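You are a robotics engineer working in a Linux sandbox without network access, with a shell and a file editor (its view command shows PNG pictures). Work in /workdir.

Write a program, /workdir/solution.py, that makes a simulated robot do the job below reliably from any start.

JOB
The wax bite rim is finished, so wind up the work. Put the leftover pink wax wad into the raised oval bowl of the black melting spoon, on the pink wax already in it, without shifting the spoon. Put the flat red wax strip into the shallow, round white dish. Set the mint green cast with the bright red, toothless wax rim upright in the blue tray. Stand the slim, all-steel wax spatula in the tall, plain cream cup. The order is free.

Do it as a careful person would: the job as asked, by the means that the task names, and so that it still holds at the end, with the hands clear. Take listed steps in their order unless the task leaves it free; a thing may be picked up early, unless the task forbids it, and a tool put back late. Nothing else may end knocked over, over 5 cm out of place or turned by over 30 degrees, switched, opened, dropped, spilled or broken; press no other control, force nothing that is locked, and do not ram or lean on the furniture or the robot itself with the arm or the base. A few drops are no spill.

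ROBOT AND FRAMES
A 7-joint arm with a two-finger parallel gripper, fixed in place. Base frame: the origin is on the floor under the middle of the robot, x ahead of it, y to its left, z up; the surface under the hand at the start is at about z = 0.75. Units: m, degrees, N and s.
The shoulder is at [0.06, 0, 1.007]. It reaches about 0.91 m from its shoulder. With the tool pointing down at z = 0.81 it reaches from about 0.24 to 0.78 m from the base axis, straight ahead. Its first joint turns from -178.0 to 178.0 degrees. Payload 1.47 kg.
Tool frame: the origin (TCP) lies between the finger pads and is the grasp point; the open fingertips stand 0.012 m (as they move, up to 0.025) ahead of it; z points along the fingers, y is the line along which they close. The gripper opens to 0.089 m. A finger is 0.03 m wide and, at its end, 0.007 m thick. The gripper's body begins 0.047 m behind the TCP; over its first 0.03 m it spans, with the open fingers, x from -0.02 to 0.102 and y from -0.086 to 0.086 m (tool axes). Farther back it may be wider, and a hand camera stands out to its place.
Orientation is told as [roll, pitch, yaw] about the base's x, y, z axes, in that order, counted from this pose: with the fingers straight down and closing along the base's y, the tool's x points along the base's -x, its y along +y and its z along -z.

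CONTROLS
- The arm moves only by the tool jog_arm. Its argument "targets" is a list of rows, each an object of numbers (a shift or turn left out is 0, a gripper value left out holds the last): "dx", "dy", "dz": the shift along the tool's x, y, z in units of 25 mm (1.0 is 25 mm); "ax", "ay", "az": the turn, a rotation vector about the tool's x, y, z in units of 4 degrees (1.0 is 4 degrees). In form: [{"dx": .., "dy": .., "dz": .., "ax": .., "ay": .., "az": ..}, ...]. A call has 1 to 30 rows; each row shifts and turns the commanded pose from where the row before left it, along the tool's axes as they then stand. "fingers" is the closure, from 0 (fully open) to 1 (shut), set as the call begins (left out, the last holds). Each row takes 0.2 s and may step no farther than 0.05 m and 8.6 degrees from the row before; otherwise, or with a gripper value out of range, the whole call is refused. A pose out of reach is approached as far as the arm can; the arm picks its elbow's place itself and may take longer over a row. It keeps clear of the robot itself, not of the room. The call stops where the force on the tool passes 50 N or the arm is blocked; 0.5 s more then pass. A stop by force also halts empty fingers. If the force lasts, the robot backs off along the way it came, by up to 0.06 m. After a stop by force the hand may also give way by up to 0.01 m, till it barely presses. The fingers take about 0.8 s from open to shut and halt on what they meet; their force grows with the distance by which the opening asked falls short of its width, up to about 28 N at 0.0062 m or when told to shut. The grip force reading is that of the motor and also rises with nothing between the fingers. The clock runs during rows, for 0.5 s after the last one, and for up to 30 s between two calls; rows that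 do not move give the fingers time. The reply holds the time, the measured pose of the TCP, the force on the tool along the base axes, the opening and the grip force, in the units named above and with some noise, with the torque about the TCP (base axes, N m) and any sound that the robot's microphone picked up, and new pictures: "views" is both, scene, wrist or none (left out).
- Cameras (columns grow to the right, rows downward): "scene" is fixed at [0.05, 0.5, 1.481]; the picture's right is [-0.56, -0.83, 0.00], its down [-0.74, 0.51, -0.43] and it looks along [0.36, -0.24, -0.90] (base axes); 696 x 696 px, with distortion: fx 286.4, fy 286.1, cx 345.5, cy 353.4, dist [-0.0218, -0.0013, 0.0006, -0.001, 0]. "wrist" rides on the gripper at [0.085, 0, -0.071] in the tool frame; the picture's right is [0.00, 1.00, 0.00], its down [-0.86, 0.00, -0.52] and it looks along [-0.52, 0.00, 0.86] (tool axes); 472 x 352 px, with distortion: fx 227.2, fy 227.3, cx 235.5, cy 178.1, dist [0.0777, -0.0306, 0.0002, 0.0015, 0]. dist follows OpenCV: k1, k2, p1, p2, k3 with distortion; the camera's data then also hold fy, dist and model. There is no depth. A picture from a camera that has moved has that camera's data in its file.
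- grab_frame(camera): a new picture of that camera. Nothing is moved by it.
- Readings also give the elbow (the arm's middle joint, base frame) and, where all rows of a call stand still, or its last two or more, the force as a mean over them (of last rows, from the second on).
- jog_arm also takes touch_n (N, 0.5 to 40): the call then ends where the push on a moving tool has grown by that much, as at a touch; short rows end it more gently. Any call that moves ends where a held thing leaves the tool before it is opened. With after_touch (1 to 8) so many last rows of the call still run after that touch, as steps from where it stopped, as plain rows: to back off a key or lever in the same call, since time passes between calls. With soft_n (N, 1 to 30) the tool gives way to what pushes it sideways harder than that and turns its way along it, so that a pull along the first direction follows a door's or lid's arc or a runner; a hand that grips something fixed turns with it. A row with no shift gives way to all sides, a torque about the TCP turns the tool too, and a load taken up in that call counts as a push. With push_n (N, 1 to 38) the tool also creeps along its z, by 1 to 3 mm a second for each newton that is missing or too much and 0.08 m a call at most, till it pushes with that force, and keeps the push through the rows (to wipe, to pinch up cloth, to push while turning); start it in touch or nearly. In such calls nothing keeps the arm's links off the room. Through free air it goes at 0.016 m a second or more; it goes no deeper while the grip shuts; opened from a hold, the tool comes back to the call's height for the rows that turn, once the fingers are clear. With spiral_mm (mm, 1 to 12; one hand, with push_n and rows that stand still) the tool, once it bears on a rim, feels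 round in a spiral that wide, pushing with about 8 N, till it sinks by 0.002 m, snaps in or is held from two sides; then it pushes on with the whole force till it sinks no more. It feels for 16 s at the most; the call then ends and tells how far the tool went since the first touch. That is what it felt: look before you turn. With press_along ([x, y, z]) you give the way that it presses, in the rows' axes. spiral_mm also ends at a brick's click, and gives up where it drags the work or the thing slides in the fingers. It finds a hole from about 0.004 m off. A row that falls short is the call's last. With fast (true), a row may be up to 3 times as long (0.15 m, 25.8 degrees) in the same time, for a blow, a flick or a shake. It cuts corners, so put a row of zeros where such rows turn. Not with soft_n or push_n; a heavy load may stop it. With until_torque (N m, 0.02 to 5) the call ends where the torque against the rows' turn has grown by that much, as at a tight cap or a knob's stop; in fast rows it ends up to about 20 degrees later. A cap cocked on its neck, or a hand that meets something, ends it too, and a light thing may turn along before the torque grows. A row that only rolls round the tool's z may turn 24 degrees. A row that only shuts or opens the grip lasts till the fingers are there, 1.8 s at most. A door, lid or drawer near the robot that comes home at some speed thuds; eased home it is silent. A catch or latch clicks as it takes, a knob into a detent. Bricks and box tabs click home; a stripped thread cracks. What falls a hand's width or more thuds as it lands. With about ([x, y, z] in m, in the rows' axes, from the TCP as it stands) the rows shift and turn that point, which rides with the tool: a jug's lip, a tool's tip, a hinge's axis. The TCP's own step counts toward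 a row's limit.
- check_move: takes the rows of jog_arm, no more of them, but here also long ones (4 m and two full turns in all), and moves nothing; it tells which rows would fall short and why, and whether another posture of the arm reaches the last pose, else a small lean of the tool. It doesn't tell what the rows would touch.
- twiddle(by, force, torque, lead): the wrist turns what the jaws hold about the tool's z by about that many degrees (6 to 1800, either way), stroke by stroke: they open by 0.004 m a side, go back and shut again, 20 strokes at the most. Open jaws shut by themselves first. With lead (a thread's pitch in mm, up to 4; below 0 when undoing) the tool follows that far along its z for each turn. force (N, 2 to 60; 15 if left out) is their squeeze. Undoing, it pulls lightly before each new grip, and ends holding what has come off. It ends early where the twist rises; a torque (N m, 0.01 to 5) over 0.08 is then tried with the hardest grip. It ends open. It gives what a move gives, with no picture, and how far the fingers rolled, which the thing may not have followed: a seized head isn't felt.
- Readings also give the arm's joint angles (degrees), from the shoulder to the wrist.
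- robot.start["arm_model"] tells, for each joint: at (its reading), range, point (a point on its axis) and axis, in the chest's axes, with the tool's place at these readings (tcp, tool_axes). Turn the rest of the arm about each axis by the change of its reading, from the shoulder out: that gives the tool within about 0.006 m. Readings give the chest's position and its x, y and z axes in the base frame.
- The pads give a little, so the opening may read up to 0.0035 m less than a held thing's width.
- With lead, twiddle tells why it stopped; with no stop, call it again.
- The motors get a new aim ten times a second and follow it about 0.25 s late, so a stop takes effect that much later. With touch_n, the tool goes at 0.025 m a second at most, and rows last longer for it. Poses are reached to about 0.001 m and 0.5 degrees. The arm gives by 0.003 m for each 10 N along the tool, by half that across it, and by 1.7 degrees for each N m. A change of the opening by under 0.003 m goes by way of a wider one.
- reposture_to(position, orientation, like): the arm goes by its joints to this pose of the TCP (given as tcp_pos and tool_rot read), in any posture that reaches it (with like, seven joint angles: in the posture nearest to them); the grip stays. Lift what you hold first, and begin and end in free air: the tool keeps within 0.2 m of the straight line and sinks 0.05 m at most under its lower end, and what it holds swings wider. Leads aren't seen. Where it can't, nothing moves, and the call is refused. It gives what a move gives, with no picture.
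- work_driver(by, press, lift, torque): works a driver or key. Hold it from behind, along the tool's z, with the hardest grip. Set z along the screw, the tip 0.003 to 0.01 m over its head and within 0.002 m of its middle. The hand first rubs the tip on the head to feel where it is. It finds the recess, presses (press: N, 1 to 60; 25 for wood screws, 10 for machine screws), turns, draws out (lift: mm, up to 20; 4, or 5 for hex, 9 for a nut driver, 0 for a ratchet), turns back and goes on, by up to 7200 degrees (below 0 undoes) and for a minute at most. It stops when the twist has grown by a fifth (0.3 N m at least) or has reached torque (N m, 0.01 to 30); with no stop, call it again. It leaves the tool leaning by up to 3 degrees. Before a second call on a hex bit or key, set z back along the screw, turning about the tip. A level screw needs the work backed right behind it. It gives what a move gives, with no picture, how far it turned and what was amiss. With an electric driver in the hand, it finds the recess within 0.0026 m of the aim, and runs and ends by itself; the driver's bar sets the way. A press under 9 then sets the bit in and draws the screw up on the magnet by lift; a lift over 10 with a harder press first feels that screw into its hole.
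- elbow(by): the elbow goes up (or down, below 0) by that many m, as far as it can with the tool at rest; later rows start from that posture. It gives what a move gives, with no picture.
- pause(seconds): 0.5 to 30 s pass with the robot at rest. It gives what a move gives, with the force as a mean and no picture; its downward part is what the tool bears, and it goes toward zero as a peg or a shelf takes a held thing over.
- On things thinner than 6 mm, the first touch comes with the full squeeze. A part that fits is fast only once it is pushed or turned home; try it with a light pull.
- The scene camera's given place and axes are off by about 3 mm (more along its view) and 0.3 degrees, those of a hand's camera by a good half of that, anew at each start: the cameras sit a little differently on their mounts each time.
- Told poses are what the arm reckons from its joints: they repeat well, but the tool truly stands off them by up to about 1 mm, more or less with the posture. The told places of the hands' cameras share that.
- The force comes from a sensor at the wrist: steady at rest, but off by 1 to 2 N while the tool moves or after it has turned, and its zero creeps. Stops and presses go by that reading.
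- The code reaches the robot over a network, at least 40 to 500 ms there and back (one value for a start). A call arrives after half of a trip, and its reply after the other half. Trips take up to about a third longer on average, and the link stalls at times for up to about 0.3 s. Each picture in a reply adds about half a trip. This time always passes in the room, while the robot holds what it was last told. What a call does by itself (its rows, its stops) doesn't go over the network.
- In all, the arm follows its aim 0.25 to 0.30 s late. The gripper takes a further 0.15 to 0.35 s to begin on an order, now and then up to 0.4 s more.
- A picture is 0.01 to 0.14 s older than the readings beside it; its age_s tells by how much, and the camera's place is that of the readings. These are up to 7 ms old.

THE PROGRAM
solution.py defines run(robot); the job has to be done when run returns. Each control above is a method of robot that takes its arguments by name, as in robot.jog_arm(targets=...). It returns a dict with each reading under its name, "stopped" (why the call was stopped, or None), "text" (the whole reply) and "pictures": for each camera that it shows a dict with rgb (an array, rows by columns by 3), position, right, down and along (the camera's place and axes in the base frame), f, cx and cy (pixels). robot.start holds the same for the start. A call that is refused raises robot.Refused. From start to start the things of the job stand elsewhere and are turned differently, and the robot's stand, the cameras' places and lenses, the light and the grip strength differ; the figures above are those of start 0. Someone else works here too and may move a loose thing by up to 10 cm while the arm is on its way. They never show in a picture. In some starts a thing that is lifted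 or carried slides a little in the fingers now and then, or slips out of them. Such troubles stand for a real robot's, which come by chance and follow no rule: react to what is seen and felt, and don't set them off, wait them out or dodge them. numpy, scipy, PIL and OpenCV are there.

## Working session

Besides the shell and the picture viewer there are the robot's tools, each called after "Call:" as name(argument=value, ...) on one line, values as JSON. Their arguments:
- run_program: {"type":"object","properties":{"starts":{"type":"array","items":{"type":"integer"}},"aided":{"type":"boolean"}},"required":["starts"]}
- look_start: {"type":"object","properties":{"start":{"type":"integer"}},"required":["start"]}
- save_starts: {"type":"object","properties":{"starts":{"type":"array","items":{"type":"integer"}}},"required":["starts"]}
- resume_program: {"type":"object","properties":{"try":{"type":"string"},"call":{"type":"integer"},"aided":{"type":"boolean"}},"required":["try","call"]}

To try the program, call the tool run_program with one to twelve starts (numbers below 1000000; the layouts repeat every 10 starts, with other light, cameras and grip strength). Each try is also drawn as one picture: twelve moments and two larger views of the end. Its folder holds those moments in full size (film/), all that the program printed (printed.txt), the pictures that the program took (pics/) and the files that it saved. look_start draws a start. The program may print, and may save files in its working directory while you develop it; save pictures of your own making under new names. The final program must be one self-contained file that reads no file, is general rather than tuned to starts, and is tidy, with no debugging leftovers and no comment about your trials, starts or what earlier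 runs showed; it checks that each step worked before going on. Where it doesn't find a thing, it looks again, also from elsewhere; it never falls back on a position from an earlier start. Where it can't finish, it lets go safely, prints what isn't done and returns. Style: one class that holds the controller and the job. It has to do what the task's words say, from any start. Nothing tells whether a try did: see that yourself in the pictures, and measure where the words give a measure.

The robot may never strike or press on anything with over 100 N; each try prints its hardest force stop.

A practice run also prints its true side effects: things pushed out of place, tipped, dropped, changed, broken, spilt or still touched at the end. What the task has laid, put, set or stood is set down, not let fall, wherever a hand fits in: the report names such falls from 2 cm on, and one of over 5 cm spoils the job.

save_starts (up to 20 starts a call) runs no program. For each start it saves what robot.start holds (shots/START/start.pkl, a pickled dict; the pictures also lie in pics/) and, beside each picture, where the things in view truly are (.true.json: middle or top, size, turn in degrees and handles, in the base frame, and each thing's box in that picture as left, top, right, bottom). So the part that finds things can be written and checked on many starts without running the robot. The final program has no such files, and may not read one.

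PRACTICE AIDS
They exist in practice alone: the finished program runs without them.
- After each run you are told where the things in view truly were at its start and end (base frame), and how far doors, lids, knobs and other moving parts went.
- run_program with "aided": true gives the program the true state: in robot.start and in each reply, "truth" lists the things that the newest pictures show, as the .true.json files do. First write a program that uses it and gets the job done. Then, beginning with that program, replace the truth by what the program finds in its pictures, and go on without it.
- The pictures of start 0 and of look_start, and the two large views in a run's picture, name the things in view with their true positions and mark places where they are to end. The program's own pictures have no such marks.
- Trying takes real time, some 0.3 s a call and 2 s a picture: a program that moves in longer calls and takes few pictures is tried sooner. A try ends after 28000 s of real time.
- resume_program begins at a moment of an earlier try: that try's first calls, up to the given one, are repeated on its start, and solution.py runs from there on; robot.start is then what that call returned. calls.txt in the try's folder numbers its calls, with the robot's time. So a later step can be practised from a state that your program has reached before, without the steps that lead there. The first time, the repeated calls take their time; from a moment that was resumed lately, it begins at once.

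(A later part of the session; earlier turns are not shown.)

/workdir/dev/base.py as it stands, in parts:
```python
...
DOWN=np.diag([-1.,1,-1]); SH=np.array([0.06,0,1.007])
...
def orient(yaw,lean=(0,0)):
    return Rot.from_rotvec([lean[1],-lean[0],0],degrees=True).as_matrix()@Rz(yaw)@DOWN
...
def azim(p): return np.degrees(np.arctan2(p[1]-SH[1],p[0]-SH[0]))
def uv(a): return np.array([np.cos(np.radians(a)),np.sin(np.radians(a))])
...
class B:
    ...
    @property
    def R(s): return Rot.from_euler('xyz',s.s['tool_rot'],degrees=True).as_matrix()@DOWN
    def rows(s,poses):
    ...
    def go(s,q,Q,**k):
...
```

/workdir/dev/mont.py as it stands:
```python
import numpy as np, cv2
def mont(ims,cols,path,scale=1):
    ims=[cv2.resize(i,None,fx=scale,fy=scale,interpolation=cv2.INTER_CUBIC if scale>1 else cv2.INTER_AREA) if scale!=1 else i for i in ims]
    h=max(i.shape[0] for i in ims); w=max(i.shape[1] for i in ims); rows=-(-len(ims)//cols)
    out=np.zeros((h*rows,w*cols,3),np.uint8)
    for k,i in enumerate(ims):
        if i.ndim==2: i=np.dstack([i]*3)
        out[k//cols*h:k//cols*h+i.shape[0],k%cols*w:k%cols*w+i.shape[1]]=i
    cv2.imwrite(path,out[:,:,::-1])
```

View /workdir/pics/a.png

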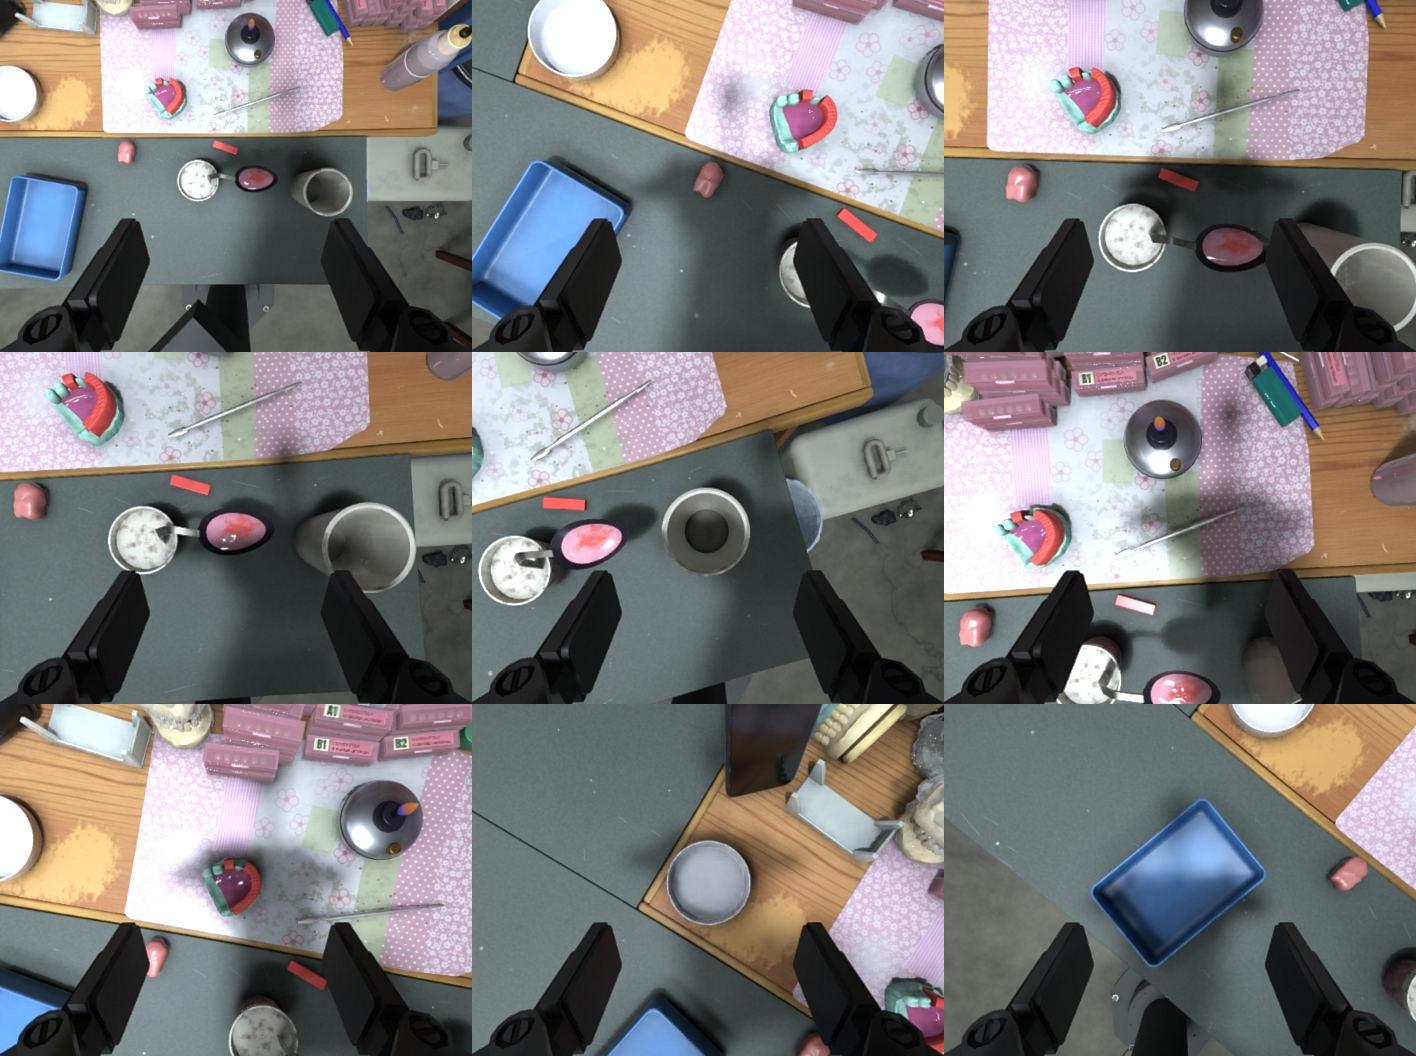

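View /workdir/pics/b.png

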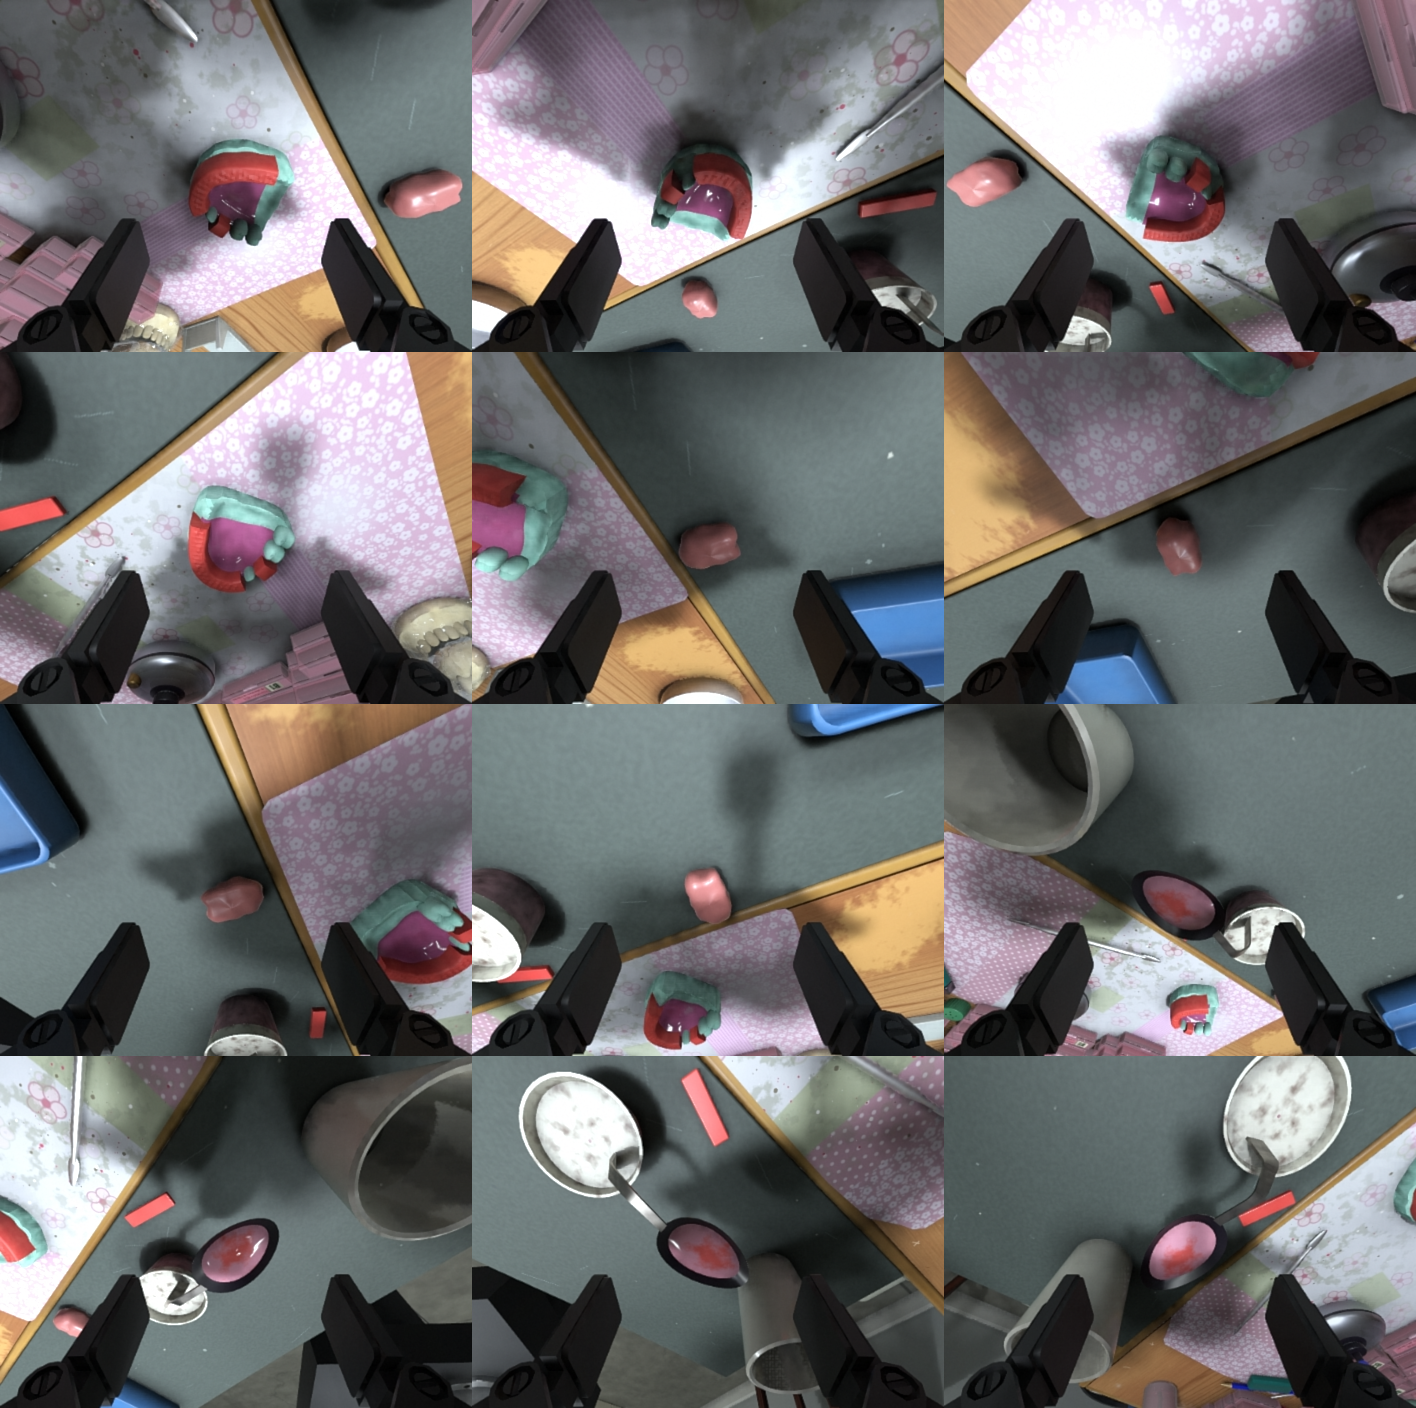

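View /workdir/runs/003_start5/film.png

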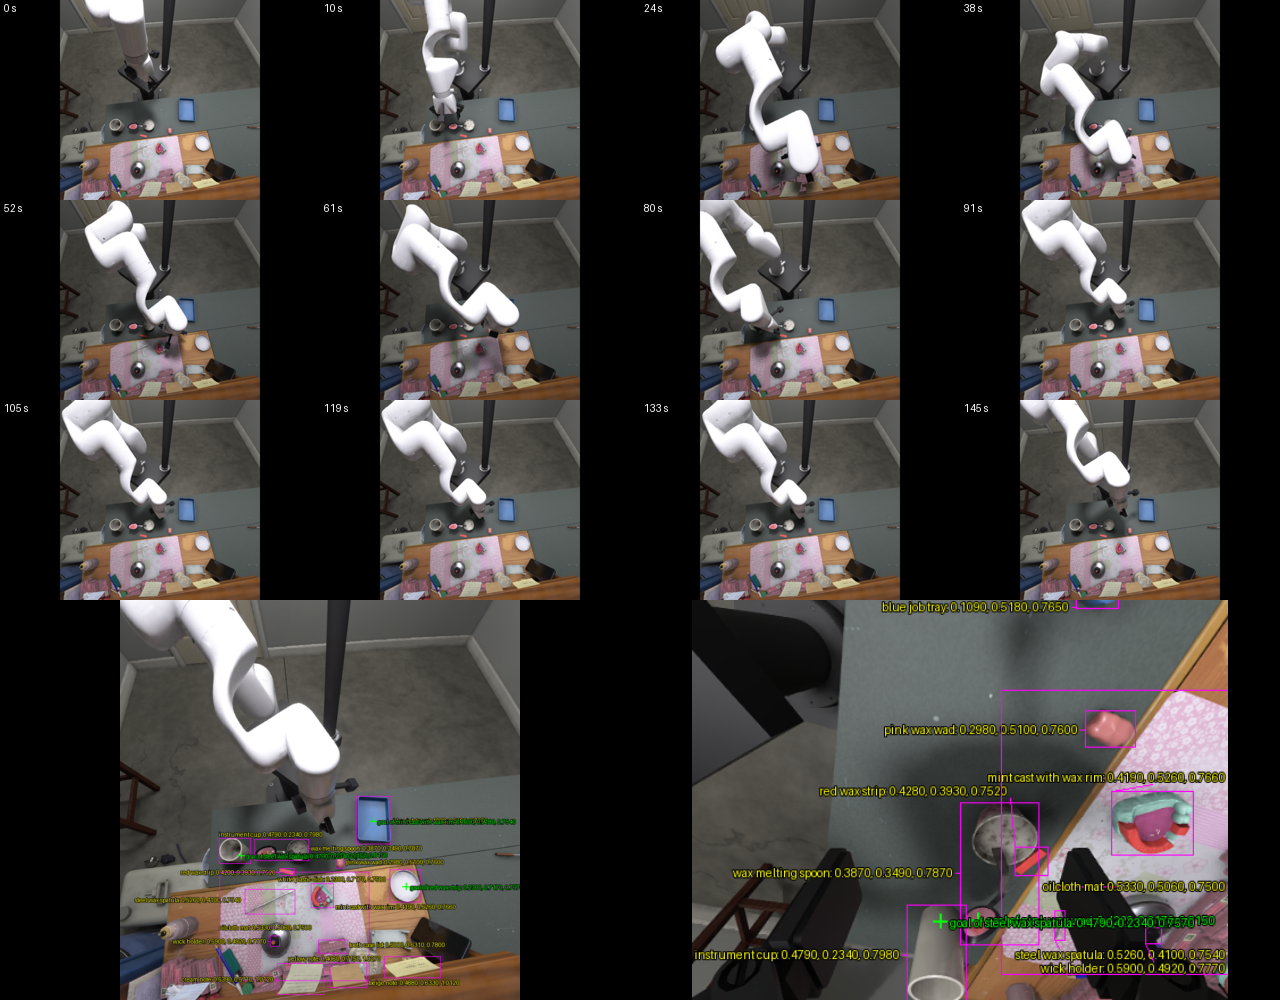

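```bash
cd /workdir/dev; cat > geo.py <<'EOF'
from base import *
from mont import *
def proj(pic,P):
    P=np.asarray(P,float); d=P-pic['position']; z=d@pic['along']; x=d@pic['right']/z; y=d@pic['down']/z
    k1,k2,p1,p2,k3=pic['dist']; r=x*x+y*y; g=1+k1*r+k2*r*r
    return np.stack([pic['f']*(x*g+2*p1*x*y+p2*(r+2*x*x))+pic['cx'],pic['fy']*(y*g+p1*(r+2*y*y)+2*p2*x*y)+pic['cy']],-1)
def plane(pic,o,a,b,ra,rb,res,grid=None):
    A,Bb=np.meshgrid(np.arange(ra[0],ra[1],res),np.arange(rb[0],rb[1],res))
    uvs=proj(pic,np.array(o)+A[...,None]*a+Bb[...,None]*b).astype(np.float32)
    im=cv2.remap(pic['rgb'],uvs[...,0],uvs[...,1],cv2.INTER_CUBIC)
    if grid:
        ov=im.copy()
        for g in np.arange(np.ceil(ra[0]/grid)*grid,ra[1],grid):
            c=int(round((g-ra[0])/res)); cv2.line(ov,(c,0),(c,9999),(0,255,0),1); cv2.putText(im,f'{g*1000:.0f}',(c,12),0,0.4,(255,255,0));cv2.putText(ov,f'{g*1000:.0f}',(c,12),0,0.4,(255,255,0))
        for g in np.arange(np.ceil(rb[0]/grid)*grid,rb[1],grid):
            c=int(round((g-rb[0])/res)); cv2.line(ov,(0,c),(9999,c),(0,255,0),1); cv2.putText(im,f'{g*1000:.0f}',(0,c),0,0.4,(255,255,0));cv2.putText(ov,f'{g*1000:.0f}',(0,c),0,0.4,(255,255,0))
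        im=cv2.addWeighted(im,.65,ov,.35,0)
    return im
def pose(s): return np.array(s['tcp_pos']),Rot.from_euler('xyz',s['tool_rot'],degrees=True).as_matrix()@DOWN
def start(n): return pickle.load(open(f'/workdir/shots/{n}/start.pkl','rb'))
EOF
python3 -c "
from geo import *
ims=[]
for n in (4,17,10):
    s=start(n); p,R=pose(s)
    ims.append(plane(s['pictures']['scene'],p,R[:,0],R[:,2],(-.16,.2),(-.36,.06),0.0008,0.05))
S=pickle.load(open('../runs/003_start5/shots.pkl','rb'))
for s in [start(2),start(15),S[0][1]]:
    p,R=pose(s); print(R.T@(s['pictures']['scene']['position']-p))
    ims.append(plane(s['pictures']['scene'],p,R[:,1],R[:,2],(-.16,.2),(-.36,.06),0.0008,0.05))
mont(ims,3,'../pics/a.png')
"
```

```text
[-0.24081171  0.2936061  -0.35838811]
[-0.36006804  0.03867162 -0.3288    ]
[ 0.34082846 -0.11450375 -0.28083018]
```

View /workdir/pics/a.png

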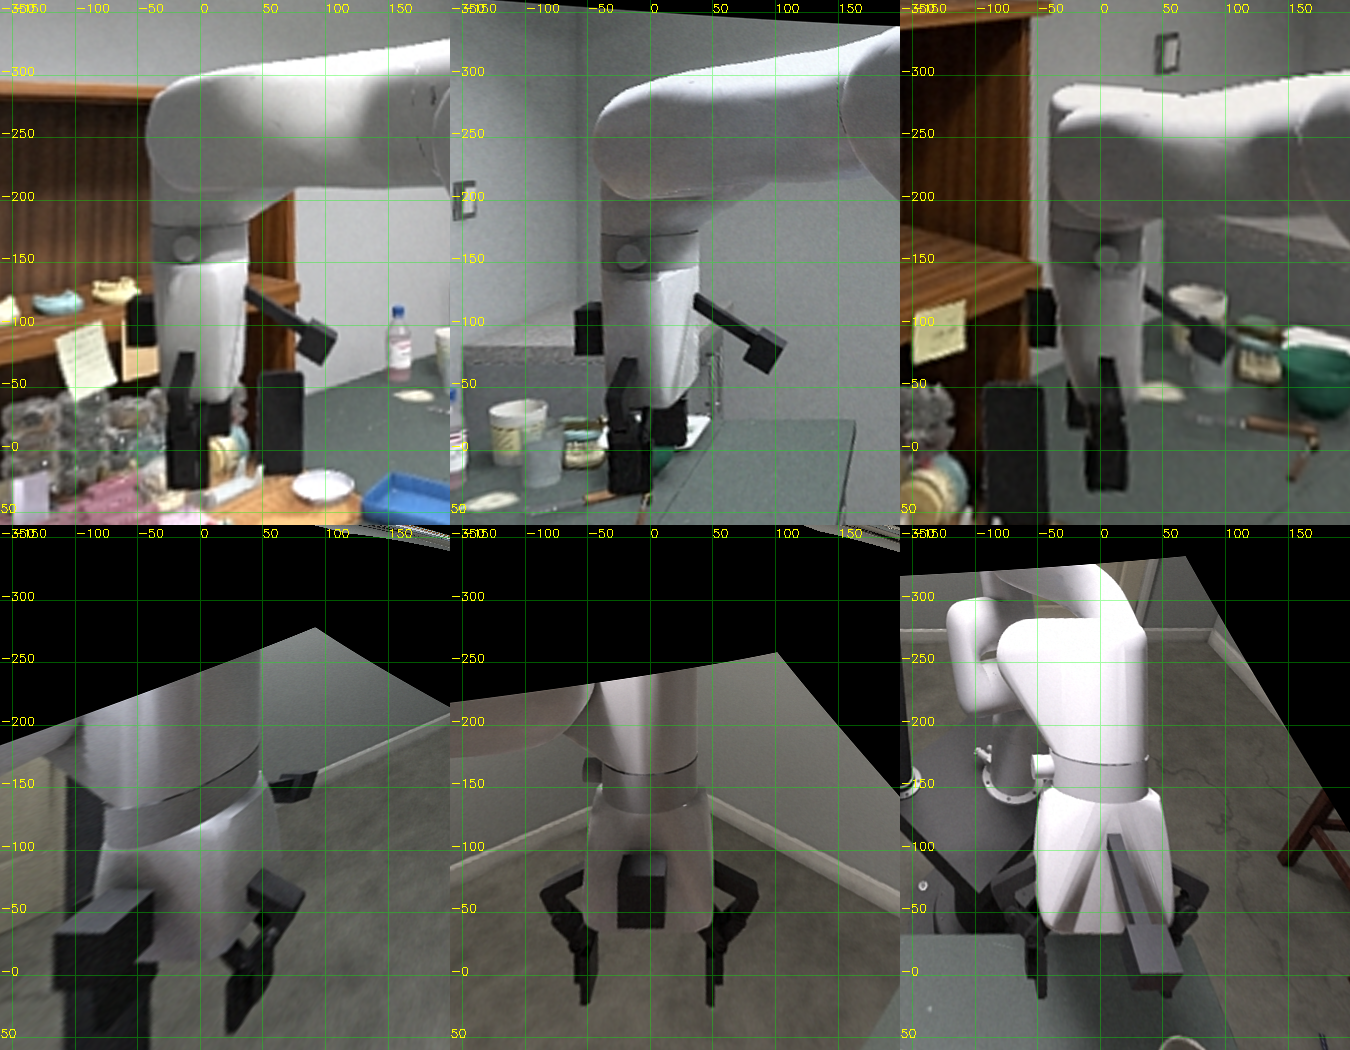

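```bash
cd /workdir/dev; python3 -c "
from geo import *
S=pickle.load(open('../runs/003_start5/shots.pkl','rb'))
W=[s['pictures']['wrist'] for t,s in S]
ims=[]
def ax(a): return np.array([*uv(a),0]),np.array([*uv(a-90),0])
a,b=ax(-45)
for z in (0.815,0.818,0.821,0.824):
    ims.append(np.clip(1.8*np.mean([plane(W[i],[0.422,0.317,z],a,b,(-.045,.04),(-.035,.035),0.00025,0.01) for i in (17,18,19,20)],0),0,255).astype(np.uint8))
for z in (0.780,0.785,0.790):
    ims.append(np.mean([plane(W[i],[0.422,0.317,z],a,b,(-.14,-.055),(-.04,.04),0.00025,0.01) for i in (3,4,19,20)],0).astype(np.uint8))
a,b=ax(79)
ims.append(plane(W[6],[0.419,0.526,0.766],a,b,(-.042,.042),(-.04,.04),0.00025,0.01))
a,b=ax(-51)
ims.append(plane(W[1],[0.298,0.51,0.76],a,b,(-.042,.042),(-.04,.04),0.00025,0.01))
ims.append(plane(W[4],[0.479,0.234,0.845],a,b,(-.042,.042),(-.04,.04),0.00025,0.01))
ims.append(plane(W[7],[0.23,0.717,0.766],a,b,(-.084,.084),(-.08,.08),0.0005,0.02))
a,b=ax(153)
ims.append(np.vstack([plane(W[i],[0.526,0.41,0.754],a,b,(-.09,.09),(-.013,.013),0.0005,0.02) for i in (2,3,4,5,6,17)]))
mont(ims,4,'../pics/a.png')
a,b=ax(-45)
s=start(5)
i1=plane(s['pictures']['scene'],[0.387,0.349,0.75],a,b,(-.65,.5),(-.48,.22),0.001,0.05)
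s=start(8)
i2=plane(s['pictures']['scene'],[0.52,-0.027,0.75],np.array([1,0,0]),np.array([0,0,-1]),(-.2,.6),(-.4,.15),0.001,0.05)
mont([i1,i2],1,'../pics/b.png')
"
```

```text
(no output)
```

View /workdir/pics/a.png

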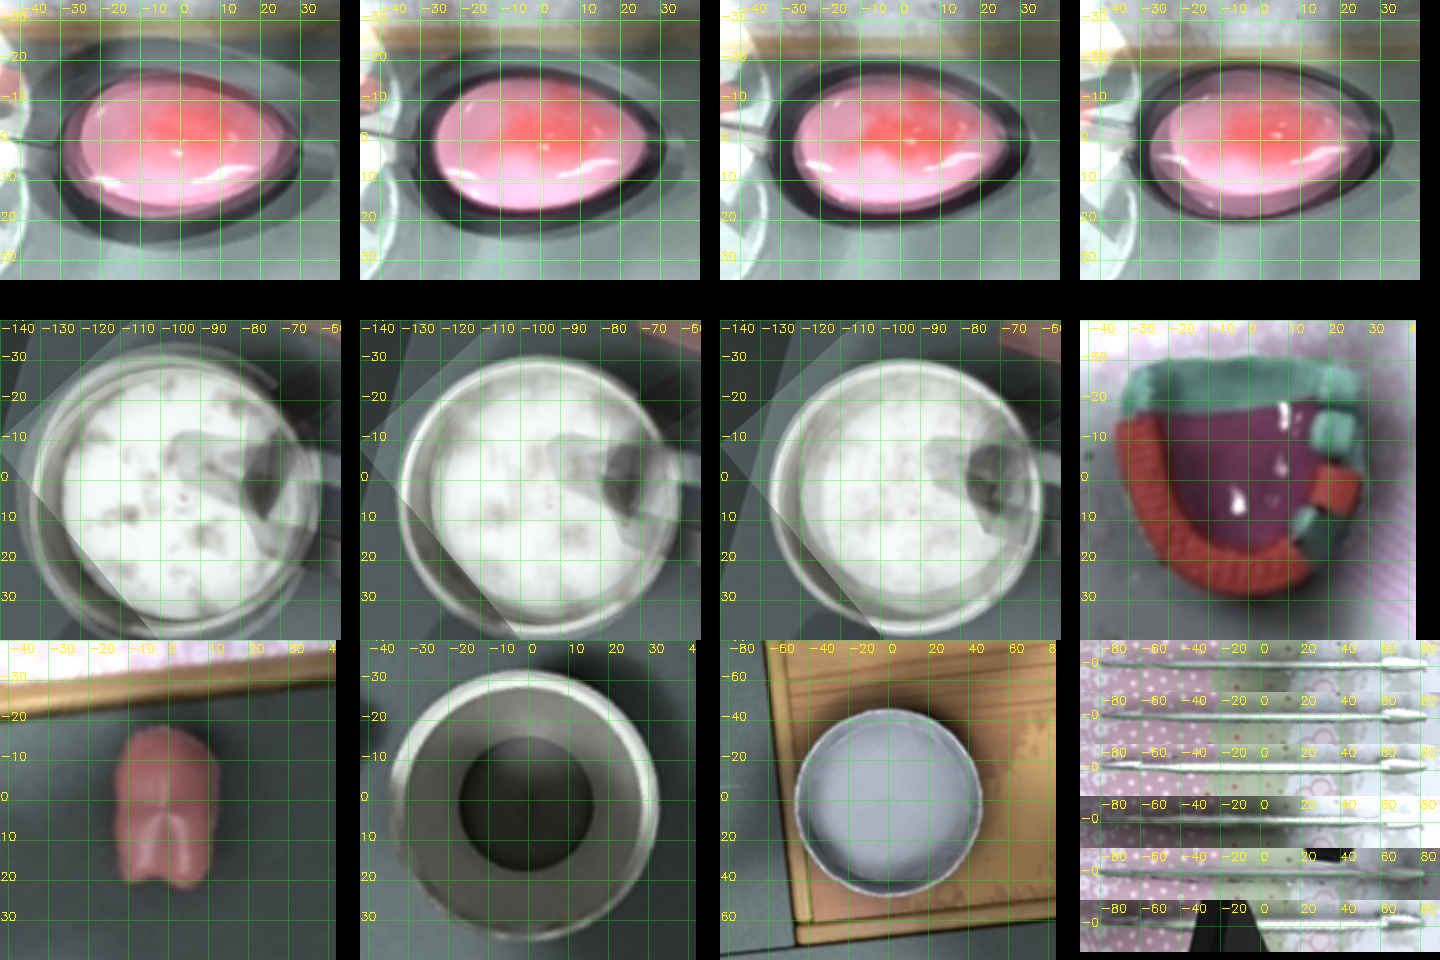

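View /workdir/pics/b.png

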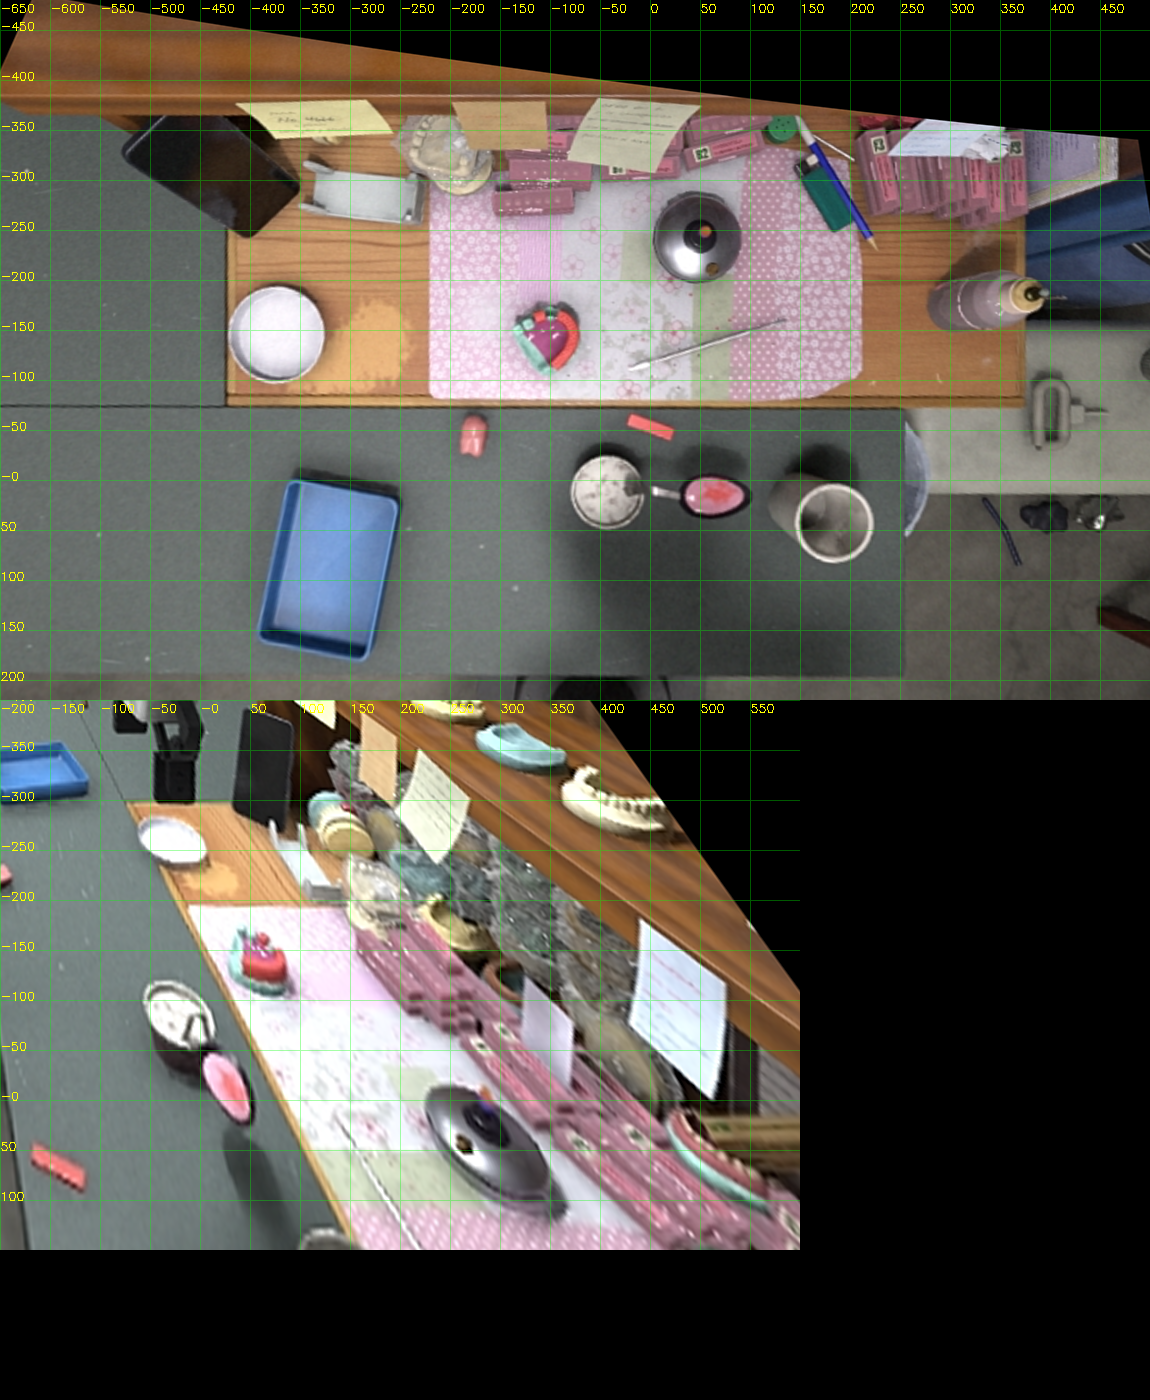

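```bash
cd /workdir/dev; cat > p0_head.py <<'EOF'
"""Winds up the wax work at a dental bench: wad, strip, cast and spatula go to their places.

Lengths are in m and angles in degrees. A pose is (position, rotation matrix) of the TCP in the
base frame; a spot is (x, y, heading) of a thing on the bench.
"""
from itertools import product

import cv2
import numpy as np
from scipy.spatial.transform import Rotation

TABLE = 0.75
UP = np.array([0.0, 0.0, 1.0])

# The robot.
DOWN = np.diag([-1.0, 1.0, -1.0])
CAMERA = np.array([0.085, 0.0, -0.071])
FULL_GAP = 0.0893
TIP_AT_GAP = ([0.0, 0.008, 0.022, 0.036, 0.049, 0.062, 0.076, 0.089],
              [0.0243, 0.0248, 0.025, 0.0245, 0.0229, 0.0203, 0.0168, 0.0121])
HAND_LENGTH, WRIST_OFFSET = 0.247, 0.076
WRIST_REACH = (0.17, 0.638)
SPIN_LIMIT = 165

# Things to move: size along and across the heading, height, the fingertips' height over the
# bench in the grasp, and the openings at which the thing is rightly held.
LOADS = {
    "cast": dict(goal="tray", size=(0.060, 0.063, 0.031), tips=0.005, held=(0.048, 0.070)),
    "strip": dict(goal="dish", size=(0.046, 0.012, 0.005), tips=0.001, held=(0.007, 0.016)),
    "wad": dict(goal="bowl", size=(0.040, 0.026, 0.020), tips=0.006, held=(0.016, 0.032)),
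    "spatula": dict(goal="cup", size=(0.165, 0.006, 0.006), tips=0.001, held=(0.0015, 0.009)),
}
# Where they go: heights of the floor and the rim over the bench, and the outer size.
GOALS = {
    "tray": dict(floor=0.004, rim=0.030, size=(0.160, 0.110)),
    "dish": dict(floor=0.003, rim=0.016, size=(0.093, 0.093)),
    "bowl": dict(floor=0.068, rim=0.074, size=(0.066, 0.041)),
    "cup": dict(floor=0.007, rim=0.095, size=(0.067, 0.067)),
}
TIN_OFFSET, TIN_RADIUS, TIN_HEIGHT = 0.095, 0.034, 0.038

# What stands on and over the desk, counted from the middle of its front edge:
# (left, right), (front, back), (bottom, top) and a radius that is added all round.
DESK_LENGTH = 0.80
DESK_FITTINGS = {
    "lamp": ((0.066, 0.066), (0.172, 0.172), (0.0, 0.035), 0.043),
    "flame": ((0.066, 0.066), (0.172, 0.172), (0.0, 0.10), 0.015),
    "torch": ((0.324, 0.324), (0.107, 0.107), (0.0, 0.15), 0.028),
    "lighter": ((0.18, 0.25), (0.17, 0.30), (0.0, 0.015), 0.0),
    "left cases": ((-0.33, -0.04), (0.185, 0.50), (0.0, 0.05), 0.0),
    "middle cases": ((-0.04, 0.14), (0.225, 0.50), (0.0, 0.04), 0.0),
    "right cases": ((0.23, 0.40), (0.18, 0.50), (0.0, 0.08), 0.0),
    "piles": ((-0.40, 0.40), (0.27, 0.50), (0.0, 0.20), 0.0),
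    "phone": ((-0.45, -0.32), (0.17, 0.50), (0.0, 0.16), 0.0),
    "shelf": ((-0.42, 0.42), (0.185, 0.50), (0.21, 0.80), 0.0),
    "post": ((0.38, 0.55), (0.17, 0.50), (0.0, 1.50), 0.0),
}


class WaxBench:
    """The controller and the job."""

    def __init__(self, robot):
        self.robot = robot
        self.state = robot.start
        self.shoulder = np.add(robot.start["chest position"], robot.start["arm_model"]["point"][0])
        self.spots = {}
        self.placed = set()
        self.load = None
        self.load_pose = None

EOF
cat > p1_geom.py <<'EOF'
    # ------------------------------------------------------------------ geometry

    @staticmethod
    def wrap(angle):
        return (angle + 180) % 360 - 180

    @staticmethod
    def unit(heading):
        return np.array([np.cos(np.radians(heading)), np.sin(np.radians(heading)), 0.0])

    @staticmethod
    def heading(vector):
        return np.degrees(np.arctan2(vector[1], vector[0]))

    @staticmethod
    def turn(rotation_vector):
        return Rotation.from_rotvec(rotation_vector, degrees=True).as_matrix()

    @staticmethod
    def point(spot, height=0.0):
        return np.array([spot[0], spot[1], TABLE + height])

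    @staticmethod
    def tip(gap):
        """How far the fingertips stand ahead of the TCP."""
        return np.interp(gap, *TIP_AT_GAP)

    def azimuth(self, point):
        return self.heading(point[:2] - self.shoulder[:2])

    def attitude(self, facing, lean=(0, 0, 0)):
        """The tool with its camera toward a heading and its fingers swung out along `lean`."""
        return self.turn(np.cross(lean, UP)) @ self.turn(UP * (facing - 180)) @ DOWN

    def facing_and_lean(self, rotation):
        axis = rotation[:, 2]
        lean = self.unit(self.heading(axis)) * np.degrees(np.arccos(np.clip(-axis[2], -1, 1)))
        return self.heading(self.turn(np.cross(UP, lean)) @ rotation[:, 0]), lean

    def spin(self, pose):
        """Roughly the last joint's turn from its middle, where the camera faces outward."""
        return self.wrap(self.facing_and_lean(pose[1])[0] - self.azimuth(pose[0]))

    def wrist(self, pose):
        """The wrist's centre and the direction of its bending axis."""
        axis = pose[1][:, 2]
        knuckle = pose[0] - HAND_LENGTH * axis
        across = np.cross(axis, self.shoulder - knuckle)
        across /= np.linalg.norm(across) + 1e-9
        return knuckle + WRIST_OFFSET * np.cross(across, axis), across

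    def in_reach(self, pose):
        distance = np.linalg.norm(self.wrist(pose)[0] - self.shoulder)
        return WRIST_REACH[0] < distance < WRIST_REACH[1] and abs(self.spin(pose)) < SPIN_LIMIT

    def on_desk(self, right, back, height=0.0):
        desk = self.spots["desk"]
        return self.point(desk, height) + right * self.unit(desk[2]) + back * self.unit(desk[2] + 90)

    # ------------------------------------------------------------------ clearance

    def obstacles(self, without=()):
        """Upright rounded boxes as rows of: centre (3), heading, half sizes (3), radius."""
        boxes = []

        def add(foot, heading, length, width, height, radius=0.0):
            boxes.append([*(foot + UP * height / 2), heading,
                          length / 2 - radius, width / 2 - radius, height / 2, radius])

        for name, spot in self.spots.items():
            if name in without or name == self.load:
                continue
            foot, along, across = self.point(spot), self.unit(spot[2]), self.unit(spot[2] + 90)
            if name == "desk":
                for right, back, height, radius in DESK_FITTINGS.values():
                    add(self.on_desk(np.mean(right), np.mean(back), height[0]), spot[2],
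                        np.ptp(right) + 2 * radius, np.ptp(back) + 2 * radius, np.ptp(height), radius)
            elif name in LOADS:
                add(foot, spot[2], *LOADS[name]["size"], min(LOADS[name]["size"][:2]) / 3)
            elif name == "tray":
                (length, width), rim = GOALS[name]["size"], GOALS[name]["rim"]
                for side in (-0.5, 0.5):
                    add(foot + side * (length - 0.008) * along, spot[2], 0.008, width, rim)
                    add(foot + side * (width - 0.008) * across, spot[2], length, 0.008, rim)
            elif name == "bowl":
                (length, width), rim = GOALS[name]["size"], GOALS[name]["rim"]
                heap = 0.016 * ("wad" in self.placed)
                add(foot + UP * (rim - 0.016), spot[2], length, width, 0.016 + heap, width / 2)
                add(foot - 0.055 * along + UP * TIN_HEIGHT, spot[2], 0.055, 0.012, rim - TIN_HEIGHT)
                add(foot - TIN_OFFSET * along, 0, 2 * TIN_RADIUS, 2 * TIN_RADIUS, TIN_HEIGHT, TIN_RADIUS)
            else:
                width, rim = GOALS[name]["size"][0], GOALS[name]["rim"]
                add(foot, 0, width, width, rim, width / 2)
                if name == "cup" and "spatula" in self.placed:
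                    add(foot + UP * rim, 0, 0.13, 0.13, 0.075, 0.065)
        return np.reshape(boxes, (-1, 8))

    def hand_balls(self, gap):
        """The hand as rows of: centre (3) in the tool frame, radius."""
        tip, pad = self.tip(gap), gap / 2
        balls = [(0, 0, -0.074, 0.028), (-0.043, 0, -0.102, 0.03), (0.092, 0, -0.085, 0.026),
                 (0.06, 0, -0.11, 0.015), (0, 0, -0.18, 0.05), (0, 0, -HAND_LENGTH, 0.052)]
        for side in (-1, 1):
            for x, (back, radius) in product((-0.011, 0, 0.011),
                                             ((0.004, 0.0045), (0.014, 0.006), (0.027, 0.007))):
                balls.append((x, side * (pad + radius), tip - back, radius))
            balls += [(0, side * (pad + 0.011), tip - 0.044, 0.016),
                      (0, side * (pad + 0.018), tip - 0.06, 0.018),
                      (0, side * (0.042 + 0.28 * gap), -0.066, 0.02),
                      (0, side * 0.027, -0.074, 0.028), (0, side * 0.02, -0.105, 0.036),
                      (0, side * 0.018, -0.14, 0.038)]
        return np.array(balls)

    def load_balls(self):
        """The held thing, in the same form."""
        length, width, height = LOADS[self.load]["size"]
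        radius = height / 2
        centre, axes = self.load_pose
        grid = product(np.linspace(-1, 1, int(length / height) + 1) * (length / 2 - radius),
                       (radius - width / 2, width / 2 - radius))
        return np.array([[*(centre + axes @ (x, y, 0)), radius] for x, y in grid])

    def clearance(self, poses, balls, boxes):
        """The least distance between the boxes and the balls, with the wrist, at these poses."""
        if not len(boxes):
            return np.inf
        centres = []
        for pose in poses:
            wrist, across = self.wrist(pose)
            centres += [pose[0] + balls[:, :3] @ pose[1].T, wrist + np.outer((-0.06, 0, 0.06), across)]
        radii = np.tile(np.append(balls[:, 3], [0.052] * 3), len(poses))
        x, y, z = np.moveaxis(np.vstack(centres)[:, None] - boxes[:, :3], 2, 0)
        cos, sin = np.cos(np.radians(boxes[:, 3])), np.sin(np.radians(boxes[:, 3]))

        def outside(a, b):
            return np.hypot(np.maximum(a, 0), np.maximum(b, 0)) + np.minimum(np.maximum(a, b), 0)

        level = outside(abs(x * cos + y * sin) - boxes[:, 4], abs(y * cos - x * sin) - boxes[:, 5])
        return (outside(level - boxes[:, 7], abs(z) - boxes[:, 6]) - radii[:, None]).min()

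    @staticmethod
    def headroom(poses, balls):
        """The least height of the balls over the bench."""
        return min((p[2] + balls[:, :3] @ r[2] - balls[:, 3]).min() for p, r in poses) - TABLE

EOF
cat > p2_motion.py <<'EOF'
    # ------------------------------------------------------------------ motion

    @property
    def pose(self):
        rotation = Rotation.from_euler("xyz", self.state["tool_rot"], degrees=True)
        return np.array(self.state["tcp_pos"]), rotation.as_matrix() @ DOWN

    @property
    def gap(self):
        return self.state["finger_gap"]

    @staticmethod
    def rows(poses):
        """The rows of jog_arm that lead from the first pose through the others."""
        rows = []
        for (p, r), (next_p, next_r) in zip(poses, poses[1:]):
            shift = r.T @ (next_p - p) / 0.025
            turn = Rotation.from_matrix(r.T @ next_r).as_rotvec(degrees=True) / 4
            rows.append(dict(zip(("dx", "dy", "dz", "ax", "ay", "az"), map(float, (*shift, *turn)))))
        return rows

    def line(self, start, end, pace=1.0):
        """Eased poses along a straight line; the wrist turns the way that its joint allows."""
        (facing, lean), (end_facing, end_lean) = (self.facing_and_lean(p[1]) for p in (start, end))
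        spin = self.spin(start)
        if abs(spin) > SPIN_LIMIT - 30 and spin * self.state["joint angles"][6] > 100 * abs(spin):
            spin -= np.copysign(360, spin)
        sweep = self.spin(end) - spin + self.wrap(self.azimuth(end[0]) - self.azimuth(start[0]))
        if abs(self.wrap(sweep)) < 3 and np.linalg.norm((end[0] - start[0])[:2]) < 0.1:
            sweep = self.wrap(end_facing - facing)
        steps = max(np.linalg.norm(end[0] - start[0]) / 0.045,
                    (abs(sweep) + np.linalg.norm(end_lean - lean)) / 8.0) / pace
        shares = np.cumsum([0.5] + [1.0] * int(steps) + [0.5])
        return [(start[0] + t * (end[0] - start[0]),
                 self.attitude(facing + t * sweep, lean + t * (end_lean - lean)))
                for t in shares / shares[-1]]

    def route(self, end):
        """Up, across and down to a pose, no higher than the things on the way call for."""
        start, pace = self.pose, 0.7 if self.load else 1.0
        balls, boxes = self.hand_balls(self.gap if self.load else FULL_GAP), self.obstacles()
        balls = np.vstack([balls, self.load_balls() if self.load else self.hand_balls(0.02)])
        best = None
        for level, inward in product(np.arange(0.04, 0.36, 0.02), (0.0, 0.05, 0.1)):
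            first, last = ((p + UP * max(0.0, TABLE + level - p[2]), r) for p, r in (start, end))
            across = self.line(first, last, pace)
            bow = inward * np.sin(np.linspace(0, np.pi, len(across) + 1)[1:]).clip(0) ** 0.5
            across = [(p - b * self.unit(self.azimuth(p)), r) for (p, r), b in zip(across, bow)]
            room = min(self.clearance(across, balls, boxes), self.headroom(across, balls))
            stretch = max(np.linalg.norm(self.wrist(p)[0] - self.shoulder) for p in across)
            room = min(room, 0.02 + WRIST_REACH[1] - stretch, 0.015)
            if best is None or room > best[0] + 0.001:
                best = room, first, across, last
            if room >= 0.014:
                break
        _, first, across, last = best
        rise = self.line(start, first, pace) if first[0][2] > start[0][2] else []
        sink = self.line(last, end, pace) if last[0][2] > end[0][2] else []
        return rise + across + sink

    def follow(self, poses, **options):
        """Runs through the poses. Returns whether the last one was reached without a stop."""
        rows = []
        for row in self.rows([self.pose] + poses):
            size = max(np.linalg.norm([row[k + a] for a in "xyz"]) for k in "da")
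            parts = int(size / 1.99) + 1 if size > 2.1 or np.linalg.norm([row["d" + a] for a in "xyz"]) > 1.99 else 1
            rows += [{key: value / parts for key, value in row.items()}] * parts
        for first in range(0, len(rows), 30):
            self.state = self.robot.jog_arm(targets=rows[first:first + 30], **options)
            if self.state["stopped"]:
                return False
        return self.miss(poses[-1]) < 0.012

    def miss(self, pose):
        """How far the tool is off a pose, with a turn counted at a hand's length."""
        here = self.pose
        angle = Rotation.from_matrix(here[1].T @ pose[1]).magnitude()
        return max(np.linalg.norm(here[0] - pose[0]), 0.1 * angle)

    def slide(self, pose, pace=0.5, **options):
        return self.follow(self.line(self.pose, pose, pace), **options)

    def shift(self, vector, pace=0.5, **options):
        return self.slide((self.pose[0] + vector, self.pose[1]), pace, **options)

    def travel(self, pose, gap=None):
        """Goes to a pose by a free route, and sets the opening on the way if one is given."""
        self.raise_elbow()
        options = {} if gap is None else {"fingers": self.closure(gap)}
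        return self.follow(self.route(pose), **options)

    def raise_elbow(self):
        """Brings the elbow back on top where it has drifted to the side."""
        side = self.unit(self.azimuth(self.wrist(self.pose)[0]) + 90)
        if abs((self.state["elbow"] - self.shoulder) @ side) > 0.12:
            try:
                self.state = self.robot.elbow(by=0.2)
            except self.robot.Refused:
                pass

    def feel(self, vector, force, step=0.0015):
        """Creeps along a vector. Returns whether it ended at a touch."""
        position, rotation = self.pose
        count = int(np.linalg.norm(vector) / step) + 1
        self.follow([(position + vector * (i + 1) / count, rotation) for i in range(count)], touch_n=force)
        return bool(self.state["stopped"])

    @staticmethod
    def closure(gap):
        return float(np.clip(1 - gap / FULL_GAP, 0, 1))

    def set_gap(self, gap):
        """Moves the fingers and waits till they rest."""
        self.state = self.robot.jog_arm(targets=[{}] * 3, fingers=self.closure(gap))
        for _ in range(4):
            before = self.gap
            self.state = self.robot.jog_arm(targets=[{}])
            if abs(self.gap - before) < 0.0006:
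                break

EOF
cat base.py > ../solution.py; cat >> ../solution.py <<'EOF'
def run(robot):
    b=B(robot)
    T={t['name']:np.array(t.get('centre',t.get('top'))) for t in robot.start['truth']}
    c=T['instrument cup']; a=azim(c)
    b.go(np.array([*c[:2],1.0]),orient(a-180+90))
    print(b.s['elbow'])
    b.s=robot.elbow(by=0.2); print(b.s['text'])
    try:
        b.s=robot.elbow(by=0.2); print(b.s['stopped'],b.s['elbow'],b.s['time'])
    except robot.Refused as e: print('refused',e)
    print(robot.check_move(targets=[{'dx':1},{'dx':1}]))
    print(robot.check_move(targets=[{'dx':1},{'dx':40}]))
    print(robot.check_move(targets=[{'az':-20},{'az':-20}]))
    for sp in (90,120,60,30,-90):
        b.go(np.array([*c[:2],1.0]),orient(a-180+sp))
        b.go(np.array([*c[:2],1.0]),orient(a-180+sp,72*uv(a+sp)))
        print(sp,b.s['elbow'])
EOF
```

```text
(no output)
```

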